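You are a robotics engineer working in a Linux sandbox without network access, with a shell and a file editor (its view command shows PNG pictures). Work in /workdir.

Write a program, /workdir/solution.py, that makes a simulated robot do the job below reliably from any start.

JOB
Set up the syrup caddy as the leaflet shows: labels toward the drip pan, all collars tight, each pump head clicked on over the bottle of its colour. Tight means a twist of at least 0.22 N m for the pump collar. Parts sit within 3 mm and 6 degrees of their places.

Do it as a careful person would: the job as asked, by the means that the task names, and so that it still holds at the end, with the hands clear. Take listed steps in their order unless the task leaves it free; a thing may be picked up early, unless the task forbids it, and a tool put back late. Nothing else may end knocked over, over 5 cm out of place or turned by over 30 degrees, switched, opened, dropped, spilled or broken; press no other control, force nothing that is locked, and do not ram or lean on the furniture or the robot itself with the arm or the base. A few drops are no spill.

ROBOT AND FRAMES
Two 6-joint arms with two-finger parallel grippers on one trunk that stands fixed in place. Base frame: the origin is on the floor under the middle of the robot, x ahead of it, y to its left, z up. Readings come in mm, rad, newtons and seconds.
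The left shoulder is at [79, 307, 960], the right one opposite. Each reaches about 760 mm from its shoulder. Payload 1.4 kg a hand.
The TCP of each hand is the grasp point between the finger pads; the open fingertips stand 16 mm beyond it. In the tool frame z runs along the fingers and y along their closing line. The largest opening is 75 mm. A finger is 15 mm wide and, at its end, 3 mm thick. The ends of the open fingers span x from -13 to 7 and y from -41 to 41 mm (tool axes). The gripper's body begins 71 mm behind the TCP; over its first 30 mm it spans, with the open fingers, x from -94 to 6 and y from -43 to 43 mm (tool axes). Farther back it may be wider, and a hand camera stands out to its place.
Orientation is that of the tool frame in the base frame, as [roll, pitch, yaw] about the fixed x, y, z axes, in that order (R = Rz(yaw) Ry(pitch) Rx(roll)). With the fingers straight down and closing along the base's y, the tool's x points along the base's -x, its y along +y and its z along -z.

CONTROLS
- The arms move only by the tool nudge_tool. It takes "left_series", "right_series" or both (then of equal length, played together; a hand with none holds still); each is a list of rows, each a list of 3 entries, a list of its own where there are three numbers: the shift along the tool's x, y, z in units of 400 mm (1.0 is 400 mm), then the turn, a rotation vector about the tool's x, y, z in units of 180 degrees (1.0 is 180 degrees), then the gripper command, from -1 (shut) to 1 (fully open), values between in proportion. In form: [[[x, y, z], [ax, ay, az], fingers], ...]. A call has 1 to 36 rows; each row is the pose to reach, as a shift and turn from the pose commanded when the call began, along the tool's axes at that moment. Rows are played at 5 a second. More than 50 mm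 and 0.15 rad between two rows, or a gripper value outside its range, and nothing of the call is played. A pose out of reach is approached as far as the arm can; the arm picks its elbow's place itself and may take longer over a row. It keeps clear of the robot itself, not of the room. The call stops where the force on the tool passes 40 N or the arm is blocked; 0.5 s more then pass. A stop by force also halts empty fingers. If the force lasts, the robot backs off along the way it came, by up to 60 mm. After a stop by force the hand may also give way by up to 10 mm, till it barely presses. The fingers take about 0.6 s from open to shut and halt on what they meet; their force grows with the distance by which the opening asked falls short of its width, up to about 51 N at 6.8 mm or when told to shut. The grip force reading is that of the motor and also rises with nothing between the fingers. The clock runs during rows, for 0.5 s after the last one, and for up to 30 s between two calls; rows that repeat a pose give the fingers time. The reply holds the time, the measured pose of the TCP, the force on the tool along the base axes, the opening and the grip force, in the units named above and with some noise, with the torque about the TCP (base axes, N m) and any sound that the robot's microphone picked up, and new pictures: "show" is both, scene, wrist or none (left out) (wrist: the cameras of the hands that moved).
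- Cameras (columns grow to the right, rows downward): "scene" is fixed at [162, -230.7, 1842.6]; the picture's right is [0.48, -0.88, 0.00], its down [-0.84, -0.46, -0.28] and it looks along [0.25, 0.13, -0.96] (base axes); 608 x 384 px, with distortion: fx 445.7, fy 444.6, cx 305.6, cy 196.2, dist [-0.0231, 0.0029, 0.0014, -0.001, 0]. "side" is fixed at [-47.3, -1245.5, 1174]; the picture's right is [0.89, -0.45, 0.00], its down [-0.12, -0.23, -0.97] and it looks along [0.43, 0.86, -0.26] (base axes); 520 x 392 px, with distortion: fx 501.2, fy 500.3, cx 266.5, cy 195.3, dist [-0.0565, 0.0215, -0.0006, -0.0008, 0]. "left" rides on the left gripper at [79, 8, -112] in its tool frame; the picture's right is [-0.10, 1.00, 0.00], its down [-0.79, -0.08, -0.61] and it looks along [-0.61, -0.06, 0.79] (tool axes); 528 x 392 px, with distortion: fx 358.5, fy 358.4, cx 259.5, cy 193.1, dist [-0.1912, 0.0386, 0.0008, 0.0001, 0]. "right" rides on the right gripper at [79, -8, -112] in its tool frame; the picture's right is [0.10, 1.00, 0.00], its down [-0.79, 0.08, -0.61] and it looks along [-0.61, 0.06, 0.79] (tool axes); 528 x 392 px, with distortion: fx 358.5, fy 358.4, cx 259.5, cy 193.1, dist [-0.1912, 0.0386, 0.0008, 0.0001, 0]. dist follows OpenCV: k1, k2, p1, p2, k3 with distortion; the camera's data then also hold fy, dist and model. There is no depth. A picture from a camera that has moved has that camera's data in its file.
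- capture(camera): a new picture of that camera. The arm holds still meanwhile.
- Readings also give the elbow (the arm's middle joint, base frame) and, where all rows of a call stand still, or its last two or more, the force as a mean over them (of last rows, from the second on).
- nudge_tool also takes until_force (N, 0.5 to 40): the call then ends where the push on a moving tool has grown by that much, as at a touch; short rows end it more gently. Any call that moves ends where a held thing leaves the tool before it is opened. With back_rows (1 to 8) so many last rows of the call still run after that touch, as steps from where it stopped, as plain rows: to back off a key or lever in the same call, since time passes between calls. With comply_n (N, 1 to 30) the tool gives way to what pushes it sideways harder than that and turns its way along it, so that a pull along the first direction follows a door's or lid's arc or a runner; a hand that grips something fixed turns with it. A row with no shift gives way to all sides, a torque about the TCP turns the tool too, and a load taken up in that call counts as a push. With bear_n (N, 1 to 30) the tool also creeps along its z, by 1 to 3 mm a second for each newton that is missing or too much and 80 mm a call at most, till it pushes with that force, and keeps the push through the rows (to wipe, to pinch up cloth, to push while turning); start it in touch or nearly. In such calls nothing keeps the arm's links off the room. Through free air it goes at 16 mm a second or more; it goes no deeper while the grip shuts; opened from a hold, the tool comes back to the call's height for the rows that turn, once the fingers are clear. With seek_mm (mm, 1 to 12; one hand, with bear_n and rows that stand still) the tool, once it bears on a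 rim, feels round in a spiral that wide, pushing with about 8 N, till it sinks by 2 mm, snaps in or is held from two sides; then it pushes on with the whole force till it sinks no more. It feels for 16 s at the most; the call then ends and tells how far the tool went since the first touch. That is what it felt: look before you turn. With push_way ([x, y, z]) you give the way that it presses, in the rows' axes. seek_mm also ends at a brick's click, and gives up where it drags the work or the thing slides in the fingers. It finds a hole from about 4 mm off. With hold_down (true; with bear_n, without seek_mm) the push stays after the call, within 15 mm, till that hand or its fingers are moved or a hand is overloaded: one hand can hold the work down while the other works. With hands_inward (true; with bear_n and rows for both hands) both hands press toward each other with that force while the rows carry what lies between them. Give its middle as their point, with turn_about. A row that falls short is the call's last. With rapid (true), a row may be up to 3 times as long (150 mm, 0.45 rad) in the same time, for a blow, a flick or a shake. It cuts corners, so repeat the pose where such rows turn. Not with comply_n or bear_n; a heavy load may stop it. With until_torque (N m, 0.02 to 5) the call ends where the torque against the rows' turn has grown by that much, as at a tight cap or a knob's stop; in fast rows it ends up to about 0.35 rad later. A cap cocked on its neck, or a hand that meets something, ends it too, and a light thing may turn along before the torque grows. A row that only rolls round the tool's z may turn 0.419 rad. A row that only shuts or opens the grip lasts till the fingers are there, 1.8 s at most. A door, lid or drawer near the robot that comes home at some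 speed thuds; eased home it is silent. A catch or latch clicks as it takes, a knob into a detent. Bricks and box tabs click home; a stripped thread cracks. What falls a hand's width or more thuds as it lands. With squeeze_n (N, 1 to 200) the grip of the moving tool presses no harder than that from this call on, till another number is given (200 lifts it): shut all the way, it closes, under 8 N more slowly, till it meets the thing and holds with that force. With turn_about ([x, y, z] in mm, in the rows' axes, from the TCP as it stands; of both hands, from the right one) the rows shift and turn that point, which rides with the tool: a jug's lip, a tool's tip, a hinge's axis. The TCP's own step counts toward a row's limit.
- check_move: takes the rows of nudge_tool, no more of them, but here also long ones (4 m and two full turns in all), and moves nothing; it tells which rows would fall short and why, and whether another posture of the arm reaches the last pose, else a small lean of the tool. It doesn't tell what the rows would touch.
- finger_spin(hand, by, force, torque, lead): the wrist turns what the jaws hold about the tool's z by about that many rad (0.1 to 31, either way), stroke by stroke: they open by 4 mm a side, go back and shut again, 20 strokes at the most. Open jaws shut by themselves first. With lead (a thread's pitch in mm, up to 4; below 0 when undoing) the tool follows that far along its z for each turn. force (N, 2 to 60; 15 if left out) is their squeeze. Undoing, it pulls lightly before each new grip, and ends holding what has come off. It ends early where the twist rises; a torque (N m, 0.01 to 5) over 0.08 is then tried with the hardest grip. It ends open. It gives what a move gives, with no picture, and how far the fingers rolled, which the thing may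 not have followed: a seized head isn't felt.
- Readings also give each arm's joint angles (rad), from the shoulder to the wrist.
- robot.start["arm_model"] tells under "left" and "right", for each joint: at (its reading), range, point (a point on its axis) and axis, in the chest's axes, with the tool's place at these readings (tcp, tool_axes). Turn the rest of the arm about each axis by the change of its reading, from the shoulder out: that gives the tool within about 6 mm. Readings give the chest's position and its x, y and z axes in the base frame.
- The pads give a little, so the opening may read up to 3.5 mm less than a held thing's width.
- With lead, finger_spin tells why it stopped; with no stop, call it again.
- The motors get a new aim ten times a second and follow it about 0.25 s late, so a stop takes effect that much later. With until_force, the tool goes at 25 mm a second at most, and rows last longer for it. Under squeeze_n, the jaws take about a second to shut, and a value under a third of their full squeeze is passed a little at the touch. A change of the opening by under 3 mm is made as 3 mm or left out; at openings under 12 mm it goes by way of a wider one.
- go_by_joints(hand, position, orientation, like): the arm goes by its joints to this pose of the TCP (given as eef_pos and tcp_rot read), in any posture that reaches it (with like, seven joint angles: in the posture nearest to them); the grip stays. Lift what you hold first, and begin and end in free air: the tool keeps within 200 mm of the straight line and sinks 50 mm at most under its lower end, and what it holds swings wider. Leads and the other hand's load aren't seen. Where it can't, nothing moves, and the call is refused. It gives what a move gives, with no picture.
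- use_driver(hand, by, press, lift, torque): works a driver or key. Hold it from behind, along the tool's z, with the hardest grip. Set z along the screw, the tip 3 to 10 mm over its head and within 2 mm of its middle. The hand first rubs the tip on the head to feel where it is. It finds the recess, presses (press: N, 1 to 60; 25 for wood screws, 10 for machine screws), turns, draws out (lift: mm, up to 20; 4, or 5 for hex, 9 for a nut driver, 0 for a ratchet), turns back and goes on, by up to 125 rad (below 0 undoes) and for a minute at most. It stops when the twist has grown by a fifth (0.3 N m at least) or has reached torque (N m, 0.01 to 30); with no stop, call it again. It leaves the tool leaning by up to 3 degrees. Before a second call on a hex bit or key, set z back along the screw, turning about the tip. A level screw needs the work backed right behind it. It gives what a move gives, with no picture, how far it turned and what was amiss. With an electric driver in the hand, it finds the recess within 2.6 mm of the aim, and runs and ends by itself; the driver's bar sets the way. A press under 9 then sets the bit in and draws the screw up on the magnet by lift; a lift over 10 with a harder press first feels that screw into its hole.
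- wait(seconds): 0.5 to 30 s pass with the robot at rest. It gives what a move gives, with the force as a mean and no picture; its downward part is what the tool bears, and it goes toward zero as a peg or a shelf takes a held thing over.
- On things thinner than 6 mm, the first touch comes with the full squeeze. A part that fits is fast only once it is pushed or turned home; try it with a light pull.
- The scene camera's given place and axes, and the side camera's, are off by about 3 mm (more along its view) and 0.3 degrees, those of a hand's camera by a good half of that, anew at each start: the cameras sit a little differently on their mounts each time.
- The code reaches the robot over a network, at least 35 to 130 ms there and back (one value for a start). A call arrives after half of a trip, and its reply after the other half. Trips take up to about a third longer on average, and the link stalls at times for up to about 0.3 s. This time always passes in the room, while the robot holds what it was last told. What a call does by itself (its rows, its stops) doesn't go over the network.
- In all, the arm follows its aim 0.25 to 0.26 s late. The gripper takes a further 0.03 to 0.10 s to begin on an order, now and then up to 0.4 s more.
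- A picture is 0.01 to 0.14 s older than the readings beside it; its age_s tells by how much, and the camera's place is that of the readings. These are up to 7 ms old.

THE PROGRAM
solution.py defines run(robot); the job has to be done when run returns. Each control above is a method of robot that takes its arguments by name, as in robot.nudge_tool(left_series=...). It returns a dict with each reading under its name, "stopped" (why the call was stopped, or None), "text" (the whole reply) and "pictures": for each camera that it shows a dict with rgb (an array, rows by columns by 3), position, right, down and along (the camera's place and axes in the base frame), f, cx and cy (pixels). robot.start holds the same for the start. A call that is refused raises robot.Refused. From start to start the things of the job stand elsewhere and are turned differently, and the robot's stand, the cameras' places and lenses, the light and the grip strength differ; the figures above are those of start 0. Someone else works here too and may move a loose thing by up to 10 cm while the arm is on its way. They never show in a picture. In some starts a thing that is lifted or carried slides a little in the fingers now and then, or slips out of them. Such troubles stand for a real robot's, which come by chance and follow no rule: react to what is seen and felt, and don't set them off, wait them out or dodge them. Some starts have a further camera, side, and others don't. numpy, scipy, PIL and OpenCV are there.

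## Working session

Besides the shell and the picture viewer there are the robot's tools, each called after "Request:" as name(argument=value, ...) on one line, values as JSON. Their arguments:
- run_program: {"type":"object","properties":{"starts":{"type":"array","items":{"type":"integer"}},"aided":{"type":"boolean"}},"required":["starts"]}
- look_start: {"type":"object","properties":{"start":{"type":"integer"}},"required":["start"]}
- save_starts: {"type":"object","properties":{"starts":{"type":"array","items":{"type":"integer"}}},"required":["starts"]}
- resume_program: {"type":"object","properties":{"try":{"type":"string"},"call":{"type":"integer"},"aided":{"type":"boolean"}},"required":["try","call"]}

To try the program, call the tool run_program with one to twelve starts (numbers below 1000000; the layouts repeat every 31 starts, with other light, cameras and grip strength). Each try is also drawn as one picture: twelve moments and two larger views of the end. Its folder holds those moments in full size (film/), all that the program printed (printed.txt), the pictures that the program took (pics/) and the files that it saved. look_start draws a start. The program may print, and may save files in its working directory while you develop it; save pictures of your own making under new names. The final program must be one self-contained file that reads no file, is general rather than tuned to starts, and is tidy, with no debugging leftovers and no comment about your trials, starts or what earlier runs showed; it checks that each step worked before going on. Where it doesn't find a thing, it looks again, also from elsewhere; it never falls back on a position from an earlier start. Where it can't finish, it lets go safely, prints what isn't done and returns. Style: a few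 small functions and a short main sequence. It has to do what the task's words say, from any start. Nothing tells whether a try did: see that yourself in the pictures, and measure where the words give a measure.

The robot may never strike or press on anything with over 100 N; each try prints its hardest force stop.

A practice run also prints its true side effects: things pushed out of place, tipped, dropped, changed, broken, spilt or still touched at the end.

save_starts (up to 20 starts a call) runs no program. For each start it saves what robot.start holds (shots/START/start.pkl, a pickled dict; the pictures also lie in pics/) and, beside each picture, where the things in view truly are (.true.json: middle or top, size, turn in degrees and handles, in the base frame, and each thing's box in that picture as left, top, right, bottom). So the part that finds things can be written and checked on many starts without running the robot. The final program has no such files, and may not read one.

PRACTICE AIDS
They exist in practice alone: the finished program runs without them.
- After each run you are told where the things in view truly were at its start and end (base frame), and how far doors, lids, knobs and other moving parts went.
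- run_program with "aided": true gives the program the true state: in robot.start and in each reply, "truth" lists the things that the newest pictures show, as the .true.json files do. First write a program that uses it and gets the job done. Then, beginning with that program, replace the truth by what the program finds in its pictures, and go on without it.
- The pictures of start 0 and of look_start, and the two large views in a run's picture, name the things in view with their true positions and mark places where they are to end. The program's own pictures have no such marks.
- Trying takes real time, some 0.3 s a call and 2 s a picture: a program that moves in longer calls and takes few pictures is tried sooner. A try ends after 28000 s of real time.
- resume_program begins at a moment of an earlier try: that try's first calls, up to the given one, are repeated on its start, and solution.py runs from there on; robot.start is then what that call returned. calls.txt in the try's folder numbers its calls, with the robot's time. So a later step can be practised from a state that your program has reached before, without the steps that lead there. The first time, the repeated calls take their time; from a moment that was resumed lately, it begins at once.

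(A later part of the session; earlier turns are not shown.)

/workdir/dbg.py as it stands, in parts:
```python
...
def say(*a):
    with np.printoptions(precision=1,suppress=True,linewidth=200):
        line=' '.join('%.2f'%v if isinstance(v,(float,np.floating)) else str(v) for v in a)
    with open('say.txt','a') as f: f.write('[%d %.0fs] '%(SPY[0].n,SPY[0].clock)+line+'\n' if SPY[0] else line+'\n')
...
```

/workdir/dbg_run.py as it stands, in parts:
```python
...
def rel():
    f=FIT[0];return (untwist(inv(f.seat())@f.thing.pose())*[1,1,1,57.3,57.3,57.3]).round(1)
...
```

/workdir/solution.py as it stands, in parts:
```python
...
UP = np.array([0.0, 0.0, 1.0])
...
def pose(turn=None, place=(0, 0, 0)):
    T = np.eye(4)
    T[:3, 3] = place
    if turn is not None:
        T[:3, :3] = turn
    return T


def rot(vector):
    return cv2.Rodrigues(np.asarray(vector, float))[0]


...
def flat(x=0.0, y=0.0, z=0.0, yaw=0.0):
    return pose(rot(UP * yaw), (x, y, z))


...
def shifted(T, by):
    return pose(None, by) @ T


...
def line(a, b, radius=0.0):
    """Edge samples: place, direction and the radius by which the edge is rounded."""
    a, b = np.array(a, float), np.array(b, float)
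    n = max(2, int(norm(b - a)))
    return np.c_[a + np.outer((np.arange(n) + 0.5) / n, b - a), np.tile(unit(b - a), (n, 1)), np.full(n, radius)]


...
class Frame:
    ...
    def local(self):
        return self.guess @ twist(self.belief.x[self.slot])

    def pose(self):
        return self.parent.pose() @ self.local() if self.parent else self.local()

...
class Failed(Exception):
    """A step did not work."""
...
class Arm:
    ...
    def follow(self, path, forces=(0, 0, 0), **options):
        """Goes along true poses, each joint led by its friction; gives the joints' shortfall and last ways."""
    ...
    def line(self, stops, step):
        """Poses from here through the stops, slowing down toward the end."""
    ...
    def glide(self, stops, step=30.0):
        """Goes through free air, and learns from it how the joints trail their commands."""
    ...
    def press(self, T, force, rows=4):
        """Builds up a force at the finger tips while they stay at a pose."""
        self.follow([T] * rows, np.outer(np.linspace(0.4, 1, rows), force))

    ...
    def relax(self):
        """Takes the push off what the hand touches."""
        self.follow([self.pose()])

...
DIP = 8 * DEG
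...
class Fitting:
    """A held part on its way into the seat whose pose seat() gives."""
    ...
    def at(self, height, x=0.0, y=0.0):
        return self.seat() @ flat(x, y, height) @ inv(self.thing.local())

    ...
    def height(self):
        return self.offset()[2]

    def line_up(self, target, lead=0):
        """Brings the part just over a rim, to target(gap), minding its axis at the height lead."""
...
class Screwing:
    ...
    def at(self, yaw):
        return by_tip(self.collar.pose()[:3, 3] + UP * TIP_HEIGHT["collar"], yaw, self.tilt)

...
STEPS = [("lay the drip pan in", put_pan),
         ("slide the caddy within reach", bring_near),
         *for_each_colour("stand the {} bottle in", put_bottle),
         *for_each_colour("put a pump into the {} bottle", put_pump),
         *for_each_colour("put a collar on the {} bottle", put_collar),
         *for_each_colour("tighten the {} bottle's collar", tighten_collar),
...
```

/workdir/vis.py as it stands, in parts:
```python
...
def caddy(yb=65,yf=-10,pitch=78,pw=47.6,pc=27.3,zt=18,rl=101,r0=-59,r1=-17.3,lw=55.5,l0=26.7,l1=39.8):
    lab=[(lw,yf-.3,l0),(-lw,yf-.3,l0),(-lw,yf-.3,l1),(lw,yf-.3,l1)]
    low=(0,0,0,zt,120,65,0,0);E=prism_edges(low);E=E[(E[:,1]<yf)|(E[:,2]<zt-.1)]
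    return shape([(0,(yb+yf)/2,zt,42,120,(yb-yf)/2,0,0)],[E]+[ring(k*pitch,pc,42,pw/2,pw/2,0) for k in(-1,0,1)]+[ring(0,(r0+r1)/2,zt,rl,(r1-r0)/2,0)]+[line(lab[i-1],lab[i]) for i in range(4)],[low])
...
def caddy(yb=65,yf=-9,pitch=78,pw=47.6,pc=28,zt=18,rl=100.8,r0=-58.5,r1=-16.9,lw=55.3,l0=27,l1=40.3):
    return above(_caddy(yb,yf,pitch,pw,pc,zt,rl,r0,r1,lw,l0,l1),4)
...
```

```bash
cd /workdir && cat > e_dip.py <<'E'

del STEPS[1:]
def dip_variant(self,ramp):
    turn = flat(yaw=np.pi * (self.seat()[:3, 1] @ self.cell.caddy.pose()[:3, 1] < 0))
    axes = (self.seat() @ turn)[:3, :3]
    def edge_at(x, y, z, roll=DIP):
        dipped = pose(rot([roll, 0, 0]), (x, y - 20, z)) @ flat(0, 20)
        return self.seat() @ turn @ dipped @ turn @ inv(self.thing.local())
    def slide(place, force):
        path=self.arm.line([edge_at(*place)], 2)
        self.arm.follow(path, axes @ force)
        if ramp: pass
    for n,y in enumerate((3, 4.5, 2)):
        self.line_up(lambda gap: edge_at(0, y, 7 + gap))
        for way in (0, 1, -1):
            slide((3 * way, y, 1), (2 * way, 0, -2))
        if self.height() < 5.5:
            if ramp:
                slide((0, -1.5, 1), (0, 0, -2))
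                self.arm.follow([edge_at(0,-1.5,1)]*3, [axes@(0,-f,-2) for f in (.8,1.6,2.5)])
            else: slide((0, -1.5, 1), (0, -2.5, -2))
            slide((0, -1, -1, 0), (0, -1.5, -3))
            for j,sideways in enumerate(((0, 0), (2, 1), (-2, -1), (2, -1), (-2, 1))):
                self.arm.press(self.at(-1.5), axes @ (*sideways, -3))
                if self.height() < 1.5:
                    return n,j
        self.arm.relax()
    return 'fail'
def many(self):
    for k in range(12):
        try: r=dip_variant(self,k%2)
        except Stopped as e: r='STOP'
        say('DIPRES',k%2,r,rel())
        if k==11 and r not in ('STOP','fail'): return
        self.arm.relax();self.arm.glide([shifted(self.arm.pose(),UP*18)],6);self.arm.glide([self.at(24)],8)
    raise Failed('dip')
Fitting.dip=many
E
cat src/*.py dbg.py dbg_run.py e_dip.py > solution.py && python3 -m py_compile solution.py; wc -l /tmp/c0 /tmp/c1;  grep -h '!' /tmp/c0 /tmp/c1 | sed 's/^\([0-9]*\)[^!]*!/\1 !/' | cut -c1-250
```

```text
   7 /tmp/c0
   5 /tmp/c1
  12 total
```

Request:
run_program(starts=[253,244,44,45,55,56])

```text
start 253: the program ran to its end; ended at 327 s after 216 calls; force stops 0; side effects: none; picture: runs/046_start253/film.png
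truly, at the start (base frame, mm): syrup caddy middle [556.0, -90.0, 761.0], turned -100.0 degrees; yellow syrup bottle middle [591.0, 161.0, 803.0], turned -81.0 degrees; syrup pump middle [388.0, -291.0, 819.0], turned -100.0 degrees; red syrup bottle middle [590.0, 249.0, 803.0], turned 72.0 degrees; syrup pump middle [447.0, -301.0, 819.0], turned -100.0 degrees; blue syrup bottle middle [488.0, 216.0, 803.0], turned -104.0 degrees; syrup pump middle [506.0, -312.0, 819.0], turned -100.0 degrees; steel drip pan middle [367.0, -2.0, 749.0], turned 67.0 degrees; pump collar middle [484.0, 321.0, 748.0], turned -33.0 degrees; yellow pump head middle [381.0, 330.0, 752.0], turned 4.0 degrees; pump collar middle [391.0, 155.0, 748.0], turned 19.0 degrees; red pump head middle [482.0, 120.0, 752.0], turned 179.0 degrees; pump collar middle [387.0, -150.0, 748.0], turned 161.0 degrees; blue pump head middle [394.0, 246.0, 752.0], turned -69.0 degrees; pump rack middle [447.0, -301.0, 796.0], turned -10.0 degrees; white welcome box right lid wing middle [394.0, 512.0, 741.0], turned to 0.0 degrees (shut 90.0, open 0.0)
truly, at the end (base frame, mm): syrup caddy middle [556.0, -90.0, 761.0], turned -100.0 degrees; yellow syrup bottle middle [591.0, 161.0, 803.0], turned -81.0 degrees; syrup pump middle [388.0, -291.0, 819.0], turned -100.0 degrees; red syrup bottle middle [590.0, 249.0, 803.0], turned 72.0 degrees; syrup pump middle [447.0, -301.0, 819.0], turned -100.0 degrees; blue syrup bottle middle [488.0, 216.0, 803.0], turned -104.0 degrees; syrup pump middle [506.0, -312.0, 819.0], turned -100.0 degrees; steel drip pan middle [519.0, -84.0, 761.0], turned 79.0 degrees; pump collar middle [484.0, 321.0, 748.0], turned -33.0 degrees; yellow pump head middle [381.0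, 330.0, 752.0], turned 4.0 degrees; pump collar middle [391.0, 155.0, 748.0], turned 19.0 degrees; red pump head middle [482.0, 120.0, 752.0], turned 179.0 degrees; pump collar middle [387.0, -150.0, 748.0], turned 161.0 degrees; blue pump head middle [394.0, 246.0, 752.0], turned -69.0 degrees; white welcome box right lid wing middle [394.0, 512.0, 741.0], turned to 0.0 degrees (shut 90.0, open 0.0); white welcome box right back ear middle [385.0, 626.0, 741.0], turned to 0.0 degrees (shut 90.0, open 0.0)
truly, parts that move: white welcome box right lid wing turns from 90 (shut) to 0 (open) degrees: 0 at the start, 0 to 0 on the way, 0 at the end; white welcome box right back ear turns from 90 (shut) to 0 (open) degrees: 0 at the start, 0 to 0 on the way, 0 at the end; white welcome box lid flap turns from 90 (shut) to 0 (open) degrees: 0 at the start, 0 to 0 on the way, 0 at the end

start 244: the program ran to its end; ended at 313 s after 206 calls; force stops 0; side effects: none; picture: runs/046_start244/film.png
truly, at the start (base frame, mm): syrup caddy middle [481.0, -83.0, 761.0], turned -90.0 degrees; yellow syrup bottle middle [439.0, 270.0, 803.0], turned -4.0 degrees; syrup pump middle [397.0, -334.0, 819.0], turned -89.0 degrees; red syrup bottle middle [513.0, 249.0, 803.0], turned 100.0 degrees; syrup pump middle [457.0, -333.0, 819.0], turned -89.0 degrees; blue syrup bottle middle [597.0, 86.0, 803.0], turned 69.0 degrees; syrup pump middle [517.0, -332.0, 819.0], turned -89.0 degrees; steel drip pan middle [344.0, -56.0, 749.0], turned 68.0 degrees; pump collar middle [386.0, 362.0, 748.0], turned 20.0 degrees; yellow pump head middle [355.0, 114.0, 752.0], turned -170.0 degrees; pump collar middle [520.0, 341.0, 748.0], turned -91.0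 degrees; red pump head middle [420.0, 110.0, 752.0], turned -44.0 degrees; pump collar middle [527.0, 137.0, 748.0], turned 114.0 degrees; blue pump head middle [412.0, 194.0, 752.0], turned -65.0 degrees; pump rack middle [457.0, -333.0, 796.0], turned 1.0 degrees; white welcome box right lid wing middle [394.0, 512.0, 741.0], turned to 0.0 degrees (shut 90.0, open 0.0)
truly, at the end (base frame, mm): syrup caddy middle [480.0, -83.0, 761.0], turned -90.0 degrees; yellow syrup bottle middle [439.0, 270.0, 803.0], turned -4.0 degrees; syrup pump middle [397.0, -334.0, 819.0], turned -89.0 degrees; red syrup bottle middle [513.0, 249.0, 803.0], turned 100.0 degrees; syrup pump middle [457.0, -333.0, 819.0], turned -89.0 degrees; blue syrup bottle middle [597.0, 86.0, 803.0], turned 69.0 degrees; syrup pump middle [517.0, -332.0, 819.0], turned -89.0 degrees; steel drip pan middle [442.0, -83.0, 761.0], turned 90.0 degrees; pump collar middle [386.0, 362.0, 748.0], turned 20.0 degrees; yellow pump head middle [355.0, 114.0, 752.0], turned -170.0 degrees; pump collar middle [520.0, 341.0, 748.0], turned -91.0 degrees; red pump head middle [420.0, 110.0, 752.0], turned -44.0 degrees; pump collar middle [527.0, 137.0, 748.0], turned 114.0 degrees; blue pump head middle [412.0, 194.0, 752.0], turned -65.0 degrees; white welcome box right lid wing middle [394.0, 512.0, 741.0], turned to 0.0 degrees (shut 90.0, open 0.0); white welcome box right back ear middle [385.0, 626.0, 741.0], turned to 0.0 degrees (shut 90.0, open 0.0)
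truly, parts that move: white welcome box right lid wing turns from 90 (shut) to 0 (open) degrees: 0 at the start, 0 to 0 on the way, 0 at the end; white welcome box right back ear turns from 90 (shut) to 0 (open) degrees: 0 at the start, 0 to 0 on the way, 0 at the end; white welcome box lid flap turns from 90 (shut) to 0 (open) degrees: 0 at the start, 0 to 0 on the way, 0 at the end

start 44: the program ran to its end; ended at 362 s after 235 calls; force stops 0; side effects: none; picture: runs/046_start44/film.png
truly, at the start (base frame, mm): syrup caddy middle [539.0, -152.0, 761.0], turned 74.0 degrees; yellow syrup bottle middle [350.0, 144.0, 803.0], turned -148.0 degrees; syrup pump middle [464.0, -359.0, 819.0], turned -92.0 degrees; red syrup bottle middle [569.0, 255.0, 803.0], turned -85.0 degrees; syrup pump middle [524.0, -361.0, 819.0], turned -92.0 degrees; blue syrup bottle middle [542.0, 41.0, 803.0], turned 135.0 degrees; syrup pump middle [584.0, -364.0, 819.0], turned -92.0 degrees; steel drip pan middle [345.0, -266.0, 749.0], turned -97.0 degrees; pump collar middle [331.0, 234.0, 748.0], turned 53.0 degrees; yellow pump head middle [321.0, -74.0, 752.0], turned 129.0 degrees; pump collar middle [364.0, 346.0, 748.0], turned -148.0 degrees; red pump head middle [604.0, 159.0, 752.0], turned -121.0 degrees; pump collar middle [478.0, 177.0, 748.0], turned 92.0 degrees; blue pump head middle [488.0, 258.0, 752.0], turned -40.0 degrees; white welcome box right lid wing middle [394.0, 462.0, 741.0], turned to 0.0 degrees (shut 90.0, open 0.0); white welcome box right back ear middle [385.0, 576.0, 741.0], turned to 0.0 degrees (shut 90.0, open 0.0)
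truly, at the end (base frame, mm): syrup caddy middle [518.0, -147.0, 761.0], turned 75.0 degrees; yellow syrup bottle middle [350.0, 144.0, 803.0], turned -148.0 degrees; syrup pump middle [464.0, -359.0, 819.0], turned -92.0 degrees; red syrup bottle middle [569.0, 255.0, 803.0], turned -85.0 degrees; syrup pump middle [524.0, -361.0, 819.0], turned -92.0 degrees; blue syrup bottle middle [542.0, 41.0, 803.0], turned 135.0 degrees; syrup pump middle [584.0, -364.0, 819.0], turned -92.0 degrees; steel drip pan middle [555.0, -158.0, 761.0], turned -105.0 degrees; pump collar middle [331.0, 234.0, 748.0], turned 53.0 degrees; yellow pump head middle [321.0, -74.0, 752.0], turned 129.0 degrees; pump collar middle [364.0, 346.0, 748.0], turned -148.0 degrees; red pump head middle [604.0, 159.0, 752.0], turned -121.0 degrees; pump collar middle [478.0, 177.0, 748.0], turned 92.0 degrees; blue pump head middle [488.0, 258.0, 752.0], turned -40.0 degrees; white welcome box right lid wing middle [394.0, 462.0, 741.0], turned to 0.0 degrees (shut 90.0, open 0.0); white welcome box right back ear middle [385.0, 576.0, 741.0], turned to 0.0 degrees (shut 90.0, open 0.0)
truly, parts that move: white welcome box right lid wing turns from 90 (shut) to 0 (open) degrees: 0 at the start, 0 to 0 on the way, 0 at the end; white welcome box right back ear turns from 90 (shut) to 0 (open) degrees: 0 at the start, 0 to 0 on the way, 0 at the end; white welcome box lid flap turns from 90 (shut) to 0 (open) degrees: 0 at the start, 0 to 0 on the way, 0 at the end

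start 45: the program ran to its end; ended at 398 s after 260 calls; force stops 0; side effects: none; picture: runs/046_start45/film.png
truly, at the start (base frame, mm): syrup caddy middle [588.0, -128.0, 761.0], turned -77.0 degrees; yellow syrup bottle middle [669.0, 61.0, 803.0], turned 91.0 degrees; syrup pump middle [435.0, -331.0, 819.0], turned -91.0 degrees; red syrup bottle middle [495.0, 129.0, 803.0], turned 104.0 degrees; syrup pump middle [495.0, -331.0, 819.0], turned -91.0 degrees; blue syrup bottle middle [395.0, 229.0, 803.0], turned -60.0 degrees; syrup pump middle [555.0, -332.0, 819.0], turned -91.0 degrees; steel drip pan middle [419.0, -70.0, 749.0], turned -91.0 degrees; pump collar middle [364.0, 81.0, 748.0], turned 116.0 degrees; yellow pump head middle [378.0, 322.0, 752.0], turned 103.0 degrees; pump collar middle [550.0, 200.0, 748.0], turned 166.0 degrees; red pump head middle [583.0, 125.0, 752.0], turned -40.0 degrees; pump collar middle [348.0, -28.0, 748.0], turned -152.0 degrees; blue pump head middle [481.0, 278.0, 752.0], turned 144.0 degrees; white welcome box right lid wing middle [444.0, 462.0, 741.0], turned to 0.0 degrees (shut 90.0, open 0.0); white welcome box right back ear middle [435.0, 576.0, 741.0], turned to 0.0 degrees (shut 90.0, open 0.0)
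truly, at the end (base frame, mm): syrup caddy middle [522.0, -134.0, 761.0], turned -81.0 degrees; yellow syrup bottle middle [669.0, 61.0, 803.0], turned 91.0 degrees; syrup pump middle [435.0, -331.0, 819.0], turned -91.0 degrees; red syrup bottle middle [495.0, 129.0, 803.0], turned 104.0 degrees; syrup pump middle [495.0, -331.0, 819.0], turned -91.0 degrees; blue syrup bottle middle [395.0, 229.0, 803.0], turned -60.0 degrees; syrup pump middle [555.0, -332.0, 819.0], turned -91.0 degrees; steel drip pan middle [484.0, -140.0, 761.0], turned -81.0 degrees; pump collar middle [364.0, 81.0, 748.0], turned 116.0 degrees; yellow pump head middle [378.0, 322.0, 752.0], turned 103.0 degrees; pump collar middle [550.0, 200.0, 748.0], turned 166.0 degrees; red pump head middle [583.0, 125.0, 752.0], turned -40.0 degrees; pump collar middle [348.0, -28.0, 748.0], turned -152.0 degrees; blue pump head middle [481.0, 278.0, 752.0], turned 144.0 degrees; white welcome box right lid wing middle [444.0, 462.0, 741.0], turned to 0.0 degrees (shut 90.0, open 0.0); white welcome box right back ear middle [435.0, 576.0, 741.0], turned to 0.0 degrees (shut 90.0, open 0.0)
truly, parts that move: white welcome box right lid wing turns from 90 (shut) to 0 (open) degrees: 0 at the start, 0 to 0 on the way, 0 at the end; white welcome box right back ear turns from 90 (shut) to 0 (open) degrees: 0 at the start, 0 to 0 on the way, 0 at the end; white welcome box lid flap turns from 90 (shut) to 0 (open) degrees: 0 at the start, 0 to 0 on the way, 0 at the end

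start 55: the program ran to its end; ended at 364 s after 233 calls; force stops 0; side effects: none; picture: runs/046_start55/film.png
truly, at the start (base frame, mm): syrup caddy middle [482.0, -229.0, 761.0], turned -94.0 degrees; yellow syrup bottle middle [373.0, 154.0, 803.0], turned 101.0 degrees; syrup pump middle [374.0, -438.0, 819.0], turned -93.0 degrees; red syrup bottle middle [481.0, 169.0, 803.0], turned 63.0 degrees; syrup pump middle [434.0, -441.0, 819.0], turned -93.0 degrees; blue syrup bottle middle [484.0, 33.0, 803.0], turned -15.0 degrees; syrup pump middle [494.0, -444.0, 819.0], turned -93.0 degrees; steel drip pan middle [269.0, -278.0, 749.0], turned -90.0 degrees; pump collar middle [516.0, -60.0, 748.0], turned -132.0 degrees; yellow pump head middle [353.0, 42.0, 752.0], turned 98.0 degrees; pump collar middle [361.0, -38.0, 748.0], turned 2.0 degrees; red pump head middle [357.0, -130.0, 752.0], turned 112.0 degrees; pump collar middle [441.0, -40.0, 748.0], turned 53.0 degrees; blue pump head middle [292.0, 102.0, 752.0], turned 95.0 degrees; white welcome box right lid wing middle [344.0, 362.0, 741.0], turned to 0.0 degrees (shut 90.0, open 0.0); white welcome box right back ear middle [335.0, 476.0, 741.0], turned to 0.0 degrees (shut 90.0, open 0.0)
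truly, at the end (base frame, mm): syrup caddy middle [482.0, -229.0, 761.0], turned -94.0 degrees; yellow syrup bottle middle [373.0, 154.0, 803.0], turned 101.0 degrees; syrup pump middle [374.0, -438.0, 819.0], turned -93.0 degrees; red syrup bottle middle [481.0, 169.0, 803.0], turned 63.0 degrees; syrup pump middle [434.0, -441.0, 819.0], turned -93.0 degrees; blue syrup bottle middle [484.0, 33.0, 803.0], turned -15.0 degrees; syrup pump middle [494.0, -444.0, 819.0], turned -93.0 degrees; steel drip pan middle [445.0, -226.0, 761.0], turned -94.0 degrees; pump collar middle [516.0, -60.0, 748.0], turned -132.0 degrees; yellow pump head middle [353.0, 42.0, 752.0], turned 98.0 degrees; pump collar middle [361.0, -38.0, 748.0], turned 2.0 degrees; red pump head middle [357.0, -130.0, 752.0], turned 112.0 degrees; pump collar middle [441.0, -40.0, 748.0], turned 53.0 degrees; blue pump head middle [292.0, 102.0, 752.0], turned 95.0 degrees; white welcome box right back ear middle [335.0, 476.0, 741.0], turned to 0.0 degrees (shut 90.0, open 0.0); pump rack middle [434.0, -441.0, 796.0], turned -3.0 degrees
truly, parts that move: white welcome box right lid wing turns from 90 (shut) to 0 (open) degrees: 0 at the start, 0 to 0 on the way, 0 at the end; white welcome box right back ear turns from 90 (shut) to 0 (open) degrees: 0 at the start, 0 to 0 on the way, 0 at the end; white welcome box right side turns from 90 (shut) to 0 (open) degrees: 0 at the start, 0 to 0 on the way, 0 at the end; white welcome box lid flap turns from 90 (shut) to 0 (open) degrees: 0 at the start, 0 to 0 on the way, 0 at the end

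start 56: the program ran to its end; ended at 604 s after 426 calls; force stops 1, the hardest at 204 N; side effects: sy pan is still touched; picture: runs/046_start56/film.png
truly, at the start (base frame, mm): syrup caddy middle [609.0, -210.0, 761.0], turned -91.0 degrees; yellow syrup bottle middle [573.0, -29.0, 803.0], turned -119.0 degrees; syrup pump middle [407.0, -426.0, 819.0], turned -81.0 degrees; red syrup bottle middle [620.0, 136.0, 803.0], turned 26.0 degrees; syrup pump middle [466.0, -417.0, 819.0], turned -81.0 degrees; blue syrup bottle middle [652.0, 250.0, 803.0], turned 178.0 degrees; syrup pump middle [525.0, -407.0, 819.0], turned -81.0 degrees; steel drip pan middle [435.0, -231.0, 749.0], turned 132.0 degrees; pump collar middle [478.0, 36.0, 748.0], turned 164.0 degrees; yellow pump head middle [381.0, 184.0, 752.0], turned 126.0 degrees; pump collar middle [459.0, 116.0, 748.0], turned 110.0 degrees; red pump head middle [401.0, -30.0, 752.0], turned 72.0 degrees; pump collar middle [537.0, 142.0, 748.0], turned 88.0 degrees; blue pump head middle [401.0, 42.0, 752.0], turned -160.0 degrees; white welcome box right lid wing middle [444.0, 412.0, 741.0], turned to 0.0 degrees (shut 90.0, open 0.0); pump rack middle [466.0, -417.0, 796.0], turned 9.0 degrees
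truly, at the end (base frame, mm): syrup caddy middle [594.0, -209.0, 761.0], turned -95.0 degrees; yellow syrup bottle middle [573.0, -29.0, 803.0], turned -119.0 degrees; syrup pump middle [407.0, -426.0, 819.0], turned -81.0 degrees; red syrup bottle middle [620.0, 136.0, 803.0], turned 26.0 degrees; syrup pump middle [466.0, -417.0, 819.0], turned -81.0 degrees; blue syrup bottle middle [652.0, 250.0, 803.0], turned 178.0 degrees; syrup pump middle [525.0, -407.0, 819.0], turned -81.0 degrees; steel drip pan middle [555.0, -234.0, 788.0], turned -93.0 degrees; pump collar middle [478.0, 36.0, 748.0], turned 164.0 degrees; yellow pump head middle [381.0, 184.0, 752.0], turned 126.0 degrees; pump collar middle [459.0, 116.0, 748.0], turned 110.0 degrees; red pump head middle [401.0, -30.0, 752.0], turned 72.0 degrees; pump collar middle [537.0, 142.0, 748.0], turned 88.0 degrees; blue pump head middle [401.0, 42.0, 752.0], turned -160.0 degrees; pump rack middle [466.0, -417.0, 796.0], turned 9.0 degrees; syrup caddy leaflet middle [804.0, -275.0, 873.0], turned -90.0 degrees
truly, parts that move: white welcome box right lid wing turns from 90 (shut) to 0 (open) degrees: 0 at the start, 0 to 0 on the way, 0 at the end; white welcome box right back ear turns from 90 (shut) to 0 (open) degrees: 0 at the start, 0 to 0 on the way, 0 at the end; white welcome box lid flap turns from 90 (shut) to 0 (open) degrees: 0 at the start, 0 to 0 on the way, 0 at the end
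Trouble in the step 'lay the drip pan in': dip
Trouble in the step 'lay the drip pan in': there is no place to put the pan back
Trouble in the step 'lay the drip pan in': there is no place to put the pan back
Trouble in the step 'lay the drip pan in': there is no place to put the pan back
Trouble in the step 'lay the drip pan in': there is no place to put the pan back
Not done: lay the drip pan in
Trouble in the step 'draw the hands clear': there is no place to put the pan back
Trouble in the step 'draw the hands clear': there is no place to put the pan back
Trouble in the step 'draw the hands clear': there is no place to put the pan back
Trouble in the step 'draw the hands clear': there is no place to put the pan back
Trouble in the step 'draw the hands clear': there is no place to put the pan back
Not done: draw the hands clear
```

```bash
cd /workdir; cat runs/046_start56/say.txt | cut -c1-260 | head -150; grep -h '!' /tmp/c0 /tmp/c1 | head; wc -l /tmp/c0 /tmp/c1
```

```text
[0 0s] == find the parts real 0 cpu 0
[3 6s]   find pan None [(1.05, 443, -240), (0.78, 464, -263)] was None None
[3 6s]   find bottle yellow [(0.94, 579, -33), (0.49, 386, 164)] was None None
[3 6s]      caddy q=0.65
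[3 6s]      rack q=0.39
[3 6s]      pan q=0.20
[3 6s]      yellow bottle q=0.55 [0. 0. 0. 0.]
[3 6s]      red bottle q=0.71 [0. 0. 0. 0.]
[3 6s]      blue bottle q=0.68 [0. 0. 0. 0.]
[3 6s]      yellow head q=0.61
[3 6s]      red head q=0.60
[3 6s]      blue head q=0.75
[3 6s]      collar q=0.82
[3 6s]      collar q=0.83
[3 6s]      collar q=0.83
[3 6s]      pump q=-
[3 6s]      pump q=-
[3 6s]      pump q=-
[7 19s] cal left [-2.   8.2 -4.2 -7.1  8.8 32.7] [0.68, 0.67, 0.78, 0.91, 0.8, 0.84, 0.8]
[12 28s] cal right [ -1.6  -3.5   0.8   7.3  -5.7 -43.1] [0.7, 0.65, 0.82, 0.78, 0.89, 0.88, 0.86]
[12 28s]      caddy q=0.70
[12 28s]      rack q=-
[12 28s]      pan q=-
[12 28s]      yellow bottle q=0.65 [0. 0. 0. 0.]
[12 28s]      red bottle q=- [0. 0. 0. 0.]
[12 28s]      blue bottle q=- [0. 0. 0. 0.]
[12 28s]      yellow head q=-
[12 28s]      red head q=0.82
[12 28s]      blue head q=0.78
[12 28s]      collar q=0.89
[12 28s]      collar q=0.88
[12 28s]      collar q=0.86
[12 28s]      pump q=-
[12 28s]      pump q=-
[12 28s]      pump q=-
[12 28s] bounds [ 328.  -450.9] [708. 600.] [-409.7  225.3]
[12 28s] == lay the drip pan in real 29 cpu 7
[12 28s] pick pan right tilt 10 cost 5.24 to [ 400. -210.  740.]
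[15 36s]   look pan q=0.69 | caddy 0.72
[17 38s]   look pan q=0.72 | caddy 0.73
[19 41s]   reached miss [-0.8 -0.4 -0.1]
[21 45s]   picked w 39.50
[23 50s]   look pan q=0.73 | caddy None
[25 54s]    f [-0.  -0.  -1.5]  tip[ 399.7 -209.1  750.1] lag[ 4.5 -1.  -3.7] F[-2.2, -0.4, 2.0] M[0.06, 0.04, 0.02] w39.5
[29 58s]   look pan q=0.82 | caddy 0.68
[29 58s] drag [-30.   0.]
[32 64s]   look caddy q=0.81 | caddy 0.81
[34 66s]   look caddy q=0.76 | caddy 0.76
[36 69s]   reached miss [-1.1  0.2  0.3]
[38 72s]    f [-5. -0.  5.]  tip[ 616.  -255.9  768.6] lag[-10.7   5.5   9.8] F[7.0, 0.2, -6.6] M[-0.02, -0.31, -0.25] w30.2
[39 73s]    tw tip[ 616.2 -256.6  768. ] lag[-0.3  0.8  1. ] F[2.7, -0.2, -1.4] M[0.06, 0.19, 0.07] w30.2
[40 74s]    tw tip[ 616.2 -256.7  767.9] lag[-0.2  0.7 -0.2] F[2.1, -0.3, -0.9] M[0.0, 0.27, 0.02] w30.2
[43 77s]   look caddy q=0.79 | caddy 0.79
[46 81s]   look caddy q=0.73 | caddy 0.73
[46 81s]   dragged, off [-9.6  2.3] over 0.00
[46 81s] pick pan right tilt 15 cost 3.05 to [ 551. -214.  752.]
[49 86s]   look pan q=0.84 | caddy 0.62
[51 89s]   look pan q=0.77 | caddy 0.73
[52 91s]   reached miss [-0.7 -0.9  0.3]
[54 94s]   picked w 39.50
[57 99s]   look pan q=0.72 | caddy 0.78 rel [ 0.4  0.9 14.9 -7.4 -0.2  0.3]
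[62 106s]   lined [-0.4 -3.2 14.2 -7.9  0.1 -0.2]
[63 108s]    f [-0. -0. -2.] [-1.1 -0.1  5.2 -7.6  0.2 -0.1] tip[ 550.4 -214.1  766.9] lag[ -3.4   2.2 -13.3] F[-0.9, -0.2, 4.1] M[-0.02, 0.09, -0.03] w39.5
[64 109s]    f [-0.1 -2.  -2. ] [-2.5 -0.4  4.9 -7.6  0.3 -0.1] tip[ 550.6 -215.4  766.6] lag[ -5.2 -15.9 -14.4] F[1.6, 3.7, 5.4] M[-0.12, 0.21, -0.03] w39.5
[65 110s]    f [ 0.1  2.  -2. ] [12.2 -1.1  5.2 -7.9 -1.   0.6] tip[ 552.  -201.   766.8] lag[ 1.9  7.6 -7.2] F[-3.4, -1.8, 0.0] M[-0.03, 0.03, 0.0] w39.5
[65 110s]    h [12.2 -1.1  5.2 -7.9 -1.   0.6]
[66 112s]    f [-2.5  0.1 -2. ] [ 8.   2.2  1.7 -8.2 -1.1  0.3] tip[ 548.3 -205.1  763.4] lag[-20.8 -13.1  -2.8] F[0.5, 3.1, -1.2] M[-0.08, -0.05, -0.19] w39.5
[67 116s]    f [-1.5  0.1 -3. ] [ 8.3  3.  -0.9 -0.2 -1.1  0.3] tip[ 548.9 -204.9  760.8] lag[-16.5 -10.7 -13.9] F[-1.7, 2.0, 2.7] M[-0.07, -0.01, -0.01] w39.5
[68 118s]    h [ 8.   0.9 -0.8  0.1 -1.   0.3]
[68 118s] DIPRES 0 (0, 0) [ 8.   0.9 -0.8  0.1 -1.   0.3]
[73 124s]   look pan q=0.72 | caddy 0.82 rel [ 1.4 -2.  17.7 -7.8  0.3 -0.2]
[77 128s]   lined [-0.3 -5.7 14.8 -8.4 -0.1  0.1]
[78 130s]    f [ 0. -0. -2.] [-1.5 -1.3  4.8 -7.7  0.3  0.1] tip[ 551.6 -215.   766.7] lag[ -5.    1.1 -12.3] F[1.1, -1.0, 6.0] M[0.08, 0.16, 0.03] w39.5
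[79 132s]    f [-0.1 -2.  -2. ] [-5.8 -1.   4.9 -7.6  0.5 -0.2] tip[ 551.  -219.2  766.9] lag[  0.7 -11.3   1.7] F[0.9, 0.7, 0.3] M[0.01, -0.01, 0.05] w39.5
[80 133s]    f [ 0.1  2.  -2. ] [10.3 -1.7  4.8 -7.7 -1.   0.7] tip[ 552.5 -203.4  766.8] lag[ 1.2  9.1 -6.3] F[-3.9, -2.0, 1.0] M[-0.03, 0.01, 0.0] w39.5
[80 133s]    h [10.3 -1.7  4.8 -7.7 -1.   0.7]
[81 135s]    f [ 0. -0. -2.] [ 4.4 -0.2  5.6 -8.2 -0.9  0.4] tip[ 550.6 -209.2  767.5] lag[-0.7 -8.3  2.7] F[1.9, 1.6, -1.2] M[0.01, 0.05, -0.02] w39.5
[83 140s]    f [-1.5  0.1 -3. ] [ 3.3  3.3  3.5  0.3 -0.5  0. ] tip[ 548.6 -210.2  765.6] lag[-15.9  -5.5 -17.7] F[-4.7, -0.2, 4.6] M[0.1, -0.18, -0.12] w39.5
[84 142s]    h [ 1.4 -1.1  3.7 -0.3 -0.1  0.1]
[85 143s]    h [-0.2 -1.1  3.4 -0.3  0.1  0.1]
[86 145s]    h [ 1.4 -0.7  3.6 -0.1 -0.4  0.1]
[87 147s]    h [-0.1 -0.4  3.3 -0.1  0.1  0.1]
[88 148s]    h [ 1.4 -1.   3.5 -0.2 -0.4  0.1]
[91 151s]   look pan q=0.73 | caddy 0.83 rel [-0.2 -2.7 14.5 -6.9  1.6 -0.2]
[96 157s]   lined [-0.9 -4.8 14.4 -8.1  0.3 -0. ]
[97 159s]    f [ 0. -0. -2.] [-1.8  0.7  2.7 -6.9  0.4 -0. ] tip[ 549.6 -216.2  766.8] lag[ -1.8   1.2 -10.9] F[-1.8, 0.1, 2.9] M[-0.03, 0.11, 0.02] w39.5
[98 161s]    f [-0.1 -2.  -2. ] [-7.4 -0.7  3.1 -7.2  0.7 -0.4] tip[ 550.6 -221.8  767.2] lag[ 2.2 -9.2  3. ] F[1.8, 2.0, 0.7] M[0.01, 0.08, 0.0] w39.5
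[99 162s]    f [ 0.1  2.  -2. ] [11.8 -1.4  3.  -7.5 -0.7  0.9] tip[ 552.3 -203.   767.1] lag[ 3.2  8.5 -4.1] F[-3.2, -0.6, 0.9] M[-0.08, 0.07, 0.02] w39.5
[99 162s]    h [11.8 -1.4  3.  -7.5 -0.7  0.9]
[100 164s]    f [ 0. -0. -2.] [ 5.5  0.2  3.5 -8.2 -0.6  0.6] tip[ 550.2 -209.1  767.5] lag[-1.  -8.7  4.1] F[3.9, 1.4, -0.2] M[0.09, 0.04, -0.06] w39.5
[102 169s]    f [-1.5  0.1 -3. ] [ 3.5  3.9  2.6  0.4 -0.5 -0.2] tip[ 548.2 -211.   766.7] lag[-15.   -5.  -16.8] F[-2.9, -0.3, 2.6] M[-0.03, -0.17, -0.03] w39.5
[103 171s]    h [ 2.   0.   2.7  0.2 -0.4 -0.1]
[104 173s]    h [ 0.7 -0.   0.9  0.1 -0.1 -0.2]
[104 173s] DIPRES 1 (1, 1) [ 0.7 -0.   0.9  0.1 -0.1 -0.2]
[109 178s]   look pan q=0.65 | caddy 0.89 rel [ 1.  -2.6 17.4 -7.7  0.1  0. ]
[114 184s]   lined [-0.1 -0.7 12.6 -7.8  0.2  0.1]
[115 186s]    f [-0. -0. -2.] [-0.8  0.9  2.5 -7.2  0.  -0. ] tip[ 549.  -215.9  767.4] lag[-1.  -1.6 -9.1] F[-0.5, -0.5, 1.7] M[0.14, 0.05, -0.04] w39.5
[116 187s]    f [-0.1 -2.  -2. ] [-9.  -0.5  2.8 -7.4  0.8 -0.5] tip[ 550.  -224.   767.7] lag[  3.8 -11.7   6.6] F[1.4, 1.4, 0.1] M[0.08, 0.04, 0.06] w39.5
[117 189s]    f [ 0.1  2.  -2. ] [12.  -0.7  2.8 -7.7 -1.   0.7] tip[ 551.2 -203.5  767.7] lag[ 2.9  7.6 -3.3] F[-0.5, -1.0, 0.1] M[-0.18, 0.05, 0.04] w39.5
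[117 189s]    h [12.  -0.7  2.8 -7.7 -1.   0.7]
[118 191s]    f [-2.5  0.1 -2. ] [ 4.3  3.8  2.3 -7.4 -0.7  0.4] tip[ 546.4 -210.9  767.2] lag[-17.5  -8.3   0.2] F[3.8, 2.0, -0.9] M[0.09, -0.05, 0.12] w39.8
[119 192s] !! nudge_tool ('stopped in row 2 (right hand): the force on the tool passed its limit at 204 N (the readings are from after the stop); the commanded pose is now the measured one', [])
[120 193s] XX stopped in row 2 (right hand): the force on the tool passed its limit at 204 N (the readings are from after the stop); the commanded pose is now the measured one
[120 193s] DIPRES 0 STOP [ 2.7  2.8  3.  -7.8 -0.7  0.8]
[125 200s]   look pan q=0.60 | caddy 0.56 rel [ 8.8  1.1 27.7 -7.   5.5 -0. ]
[129 205s]   lined [ 0.1 -2.6 14.2 -8.  -0.1 -0. ]
[130 207s]    f [-0. -0. -2.] [-0.3 -0.6  9.2 -7.4  0.  -0. ] tip[ 551.9 -223.7  762.4] lag[ -4.7  -1.6 -17.9] F[-0.1, -0.7, 6.5] M[-0.01, 0.18, 0.02] w39.8
[131 209s]    f [-0.1 -2.  -2. ] [-3.2 -1.5  9.1 -7.4  0.  -0.3] tip[ 552.6 -226.6  762.3] lag[ -5.9 -16.5 -19.1] F[-0.3, 2.4, 5.2] M[-0.07, 0.17, -0.06] w39.8
[132 211s]    f [ 0.1  2.  -2. ] [-0.2 -1.4  9.3 -7.5 -0.  -0.5] tip[ 552.6 -223.7  762.5] lag[ -4.9  14.6 -16.2] F[-1.5, -3.8, 4.6] M[0.0, 0.18, 0.04] w39.8
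[132 211s]    h [-0.2 -1.4  9.3 -7.5 -0.  -0.5]
[135 213s]   look pan q=0.65 | caddy 0.58 rel [-0.9 -0.5 16.1 -7.3  0.1 -0.1]
[139 218s]   lined [-1.7 -4.6 14.9 -7.9  0.  -0.2]
[140 220s]    f [-0. -0. -2.] [-2.5 -3.1  9.  -7.4  0.3 -0.2] tip[ 554.6 -225.6  762.4] lag[ -3.7   2.8 -16.2] F[0.7, -1.6, 6.5] M[0.02, 0.19, 0.07] w39.8
[141 222s]    f [-0.1 -2.  -2. ] [-4.  -3.1  8.7 -7.3  0.3 -0.2] tip[ 554.5 -227.1  762.1] lag[ -4.1 -13.5 -17.5] F[-0.8, 1.0, 6.0] M[0.01, 0.18, -0.02] w39.8
[142 223s]    f [ 0.1  2.  -2. ] [ 9.4 -4.5  9.6 -8.  -0.8  0.8] tip[ 556.7 -213.8  762.8] lag[ -5.6   9.4 -14.5] F[-2.1, -1.6, 5.0] M[-0.11, 0.14, 0.07] w39.8
[142 223s]    h [ 9.4 -4.5  9.6 -8.  -0.8  0.8]
[145 226s]   look pan q=0.66 | caddy 0.53 rel [ 0.9 -3.6 19.3 -8.3 -0.2  0.2]
[150 232s]   lined [-0.4 -5.1 16.4 -8.7  0.1 -0.1]
[151 234s]    f [-0. -0. -2.] [-1.2 -0.8  9.3 -7.8  0.3 -0. ] tip[ 552.5 -223.9  762.5] lag[ -6.6   2.4 -17.5] F[-1.1, -0.2, 5.7] M[-0.02, 0.16, 0.06] w39.8
[152 235s]    f [-0.1 -2.  -2. ] [-2.6 -0.9  9.  -7.7  0.2 -0.2] tip[ 552.5 -225.3  762.3] lag[ -7.2 -15.2 -19.1] F[-1.1, 2.7, 4.6] M[0.0, 0.14, -0.11] w39.8
[153 237s]    f [ 0.1  2.  -2. ] [-0.2 -0.7  8.8 -7.7 -0.1 -0.5] tip[ 552.4 -222.9  761.9] lag[ -6.2  16.9 -15.9] F[-2.2, -3.9, 5.4] M[-0.03, 0.18, 0.1] w39.8
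[153 237s]    h [-0.2 -0.7  8.8 -7.7 -0.1 -0.5]
[154 238s] DIPRES 1 fail [-0.1 -1.1 10.  -7.7 -0.1 -0.5]
[159 244s]   look pan q=0.67 | caddy 0.54 rel [ 1.5 -0.2 18.5 -7.3  0.   0.1]
[162 248s]   lined [-0.1 -2.5 14.5 -8.1 -0.   0.1]
[163 250s]    f [ 0. -0. -2.] [-0.5 -0.6  9.4 -7.7  0.1  0. ] tip[ 552.4 -223.   762.5] lag[ -4.9  -0.  -18. ] F[-2.1, -1.5, 4.8] M[0.0, 0.12, 0.05] w39.8
[164 252s]    f [-0.1 -2.  -2. ] [-2.4 -0.8  9.2 -7.6  0.1 -0.2] tip[ 552.5 -224.9  762.3] lag[ -5.6 -15.7 -19.4] F[-1.5, 2.5, 6.0] M[-0.01, 0.18, -0.06] w39.8
[165 253s]    f [ 0.1  2.  -2. ] [ 3.4 -1.9  9.7 -7.8 -0.1 -0.1] tip[ 553.9 -219.1  762.9] lag[ -0.5  12.1 -13. ] F[-1.8, -1.6, 4.1] M[-0.02, 0.17, 0.05] w39.8
[165 253s]    h [ 3.4 -1.9  9.7 -7.8 -0.1 -0.1]
[168 255s]   look pan q=0.67 | caddy 0.59 rel [-1.3 -1.1 15.5 -7.3  0.  -0.5]
[171 260s]   lined [ 0.4 -4.1 13.8 -8.2 -0.   0. ]
[172 262s]    f [ 0. -0. -2.] [ 0.1 -2.7  9.3 -7.8  0.1  0.1] tip[ 554.8 -222.3  762.3] lag[ -4.3  -3.1 -17.9] F[0.8, 0.7, 6.5] M[-0.04, 0.19, -0.04] w39.8
[173 263s]    f [-0.1 -2.  -2. ] [-2.6 -3.   9.  -7.7 -0.3 -0.2] tip[ 554.9 -225.1  762. ] lag[ -6.  -15.6 -19.4] F[-1.4, 3.1, 3.6] M[0.05, 0.16, -0.06] w39.8
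[174 265s]    f [ 0.1  2.  -2. ] [ 9.6 -5.1  9.5 -8.4 -0.6  0.8] tip[ 557.8 -213.   762.4] lag[ -3.4   5.8 -13.6] F[-1.6, 0.2, 1.5] M[-0.12, 0.08, 0.01] w39.8
[174 265s]    h [ 9.6 -5.1  9.5 -8.4 -0.6  0.8]
[177 268s]   look pan q=0.65 | caddy 0.52 rel [-0.4 -4.2 19.  -8.4  0.2  0.3]
[181 272s]   lined [-0.3 -0.3 12.  -7.8  0.1 -0. ]
[182 274s]    f [ 0. -0. -2.] [-0.7  1.6  9.2 -7.4  0.1 -0. ] tip[ 550.6 -222.9  762.2] lag[ -2.6   0.4 -16.6] F[-4.1, -0.7, 4.9] M[0.02, 0.12, 0.02] w39.8
[183 276s]    f [-0.1 -2.  -2. ] [-4.   0.6  9.  -7.4 -0.1 -0.5] tip[ 551.4 -226.3  762. ] lag[ -4.3 -14.  -18.1] F[-1.9, 2.2, 4.2] M[0.01, 0.14, -0.06] w39.8
[184 277s]    f [ 0.1  2.  -2. ] [ 8.2 -2.5 10.  -8.1 -0.8  0.3] tip[ 555.1 -214.3  762.9] lag[ -1.7   7.9 -12.1] F[-2.5, -1.7, 2.9] M[0.04, 0.09, 0.08] w39.8
[184 277s]    h [ 8.2 -2.5 10.  -8.1 -0.8  0.3]
[185 278s] DIPRES 0 fail [ 8.1 -2.3 10.3 -8.1 -0.8  0.3]
[190 285s]   look pan q=0.67 | caddy 0.59 rel [ 2.  -0.4 19.1 -6.9 -0.4  0.3]
[195 291s]   lined [-0.2 -2.3 13.5 -8.   0.  -0. ]
[196 293s]    f [ 0. -0. -2.] [-0.7  0.5  9.3 -7.2  0.1 -0. ] tip[ 551.7 -223.1  762.3] lag[ -1.6  -1.3 -16.2] F[0.8, -1.7, 6.0] M[0.0, 0.25, 0.04] w39.8
[197 294s]    f [-0.1 -2.  -2. ] [-2.8  0.2  8.9 -7.2  0.  -0.1] tip[ 551.9 -225.1  761.9] lag[ -2.7 -16.4 -17.4] F[0.0, 2.2, 6.9] M[0.02, 0.18, -0.04] w39.8
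[198 296s]    f [ 0.1  2.  -2. ] [ 0.7  0.5  9.1 -7.2 -0.  -0. ] tip[ 551.9 -221.6  762.1] lag[ -1.6  13.2 -14.8] F[-1.6, -2.3, 5.5] M[0.03, 0.19, 0.09] w39.8
[198 296s]    h [ 0.7  0.5  9.1 -7.2 -0.  -0. ]
[201 299s]   look pan q=0.67 | caddy 0.60 rel [-0.6 -6.1 21.8 -8.1  0.1 -0.1]
[206 304s]   lined [-1.1 -3.2 12.8 -7.8  0.2 -0.1]
  21 /tmp/c0
  20 /tmp/c1
  41 total
```

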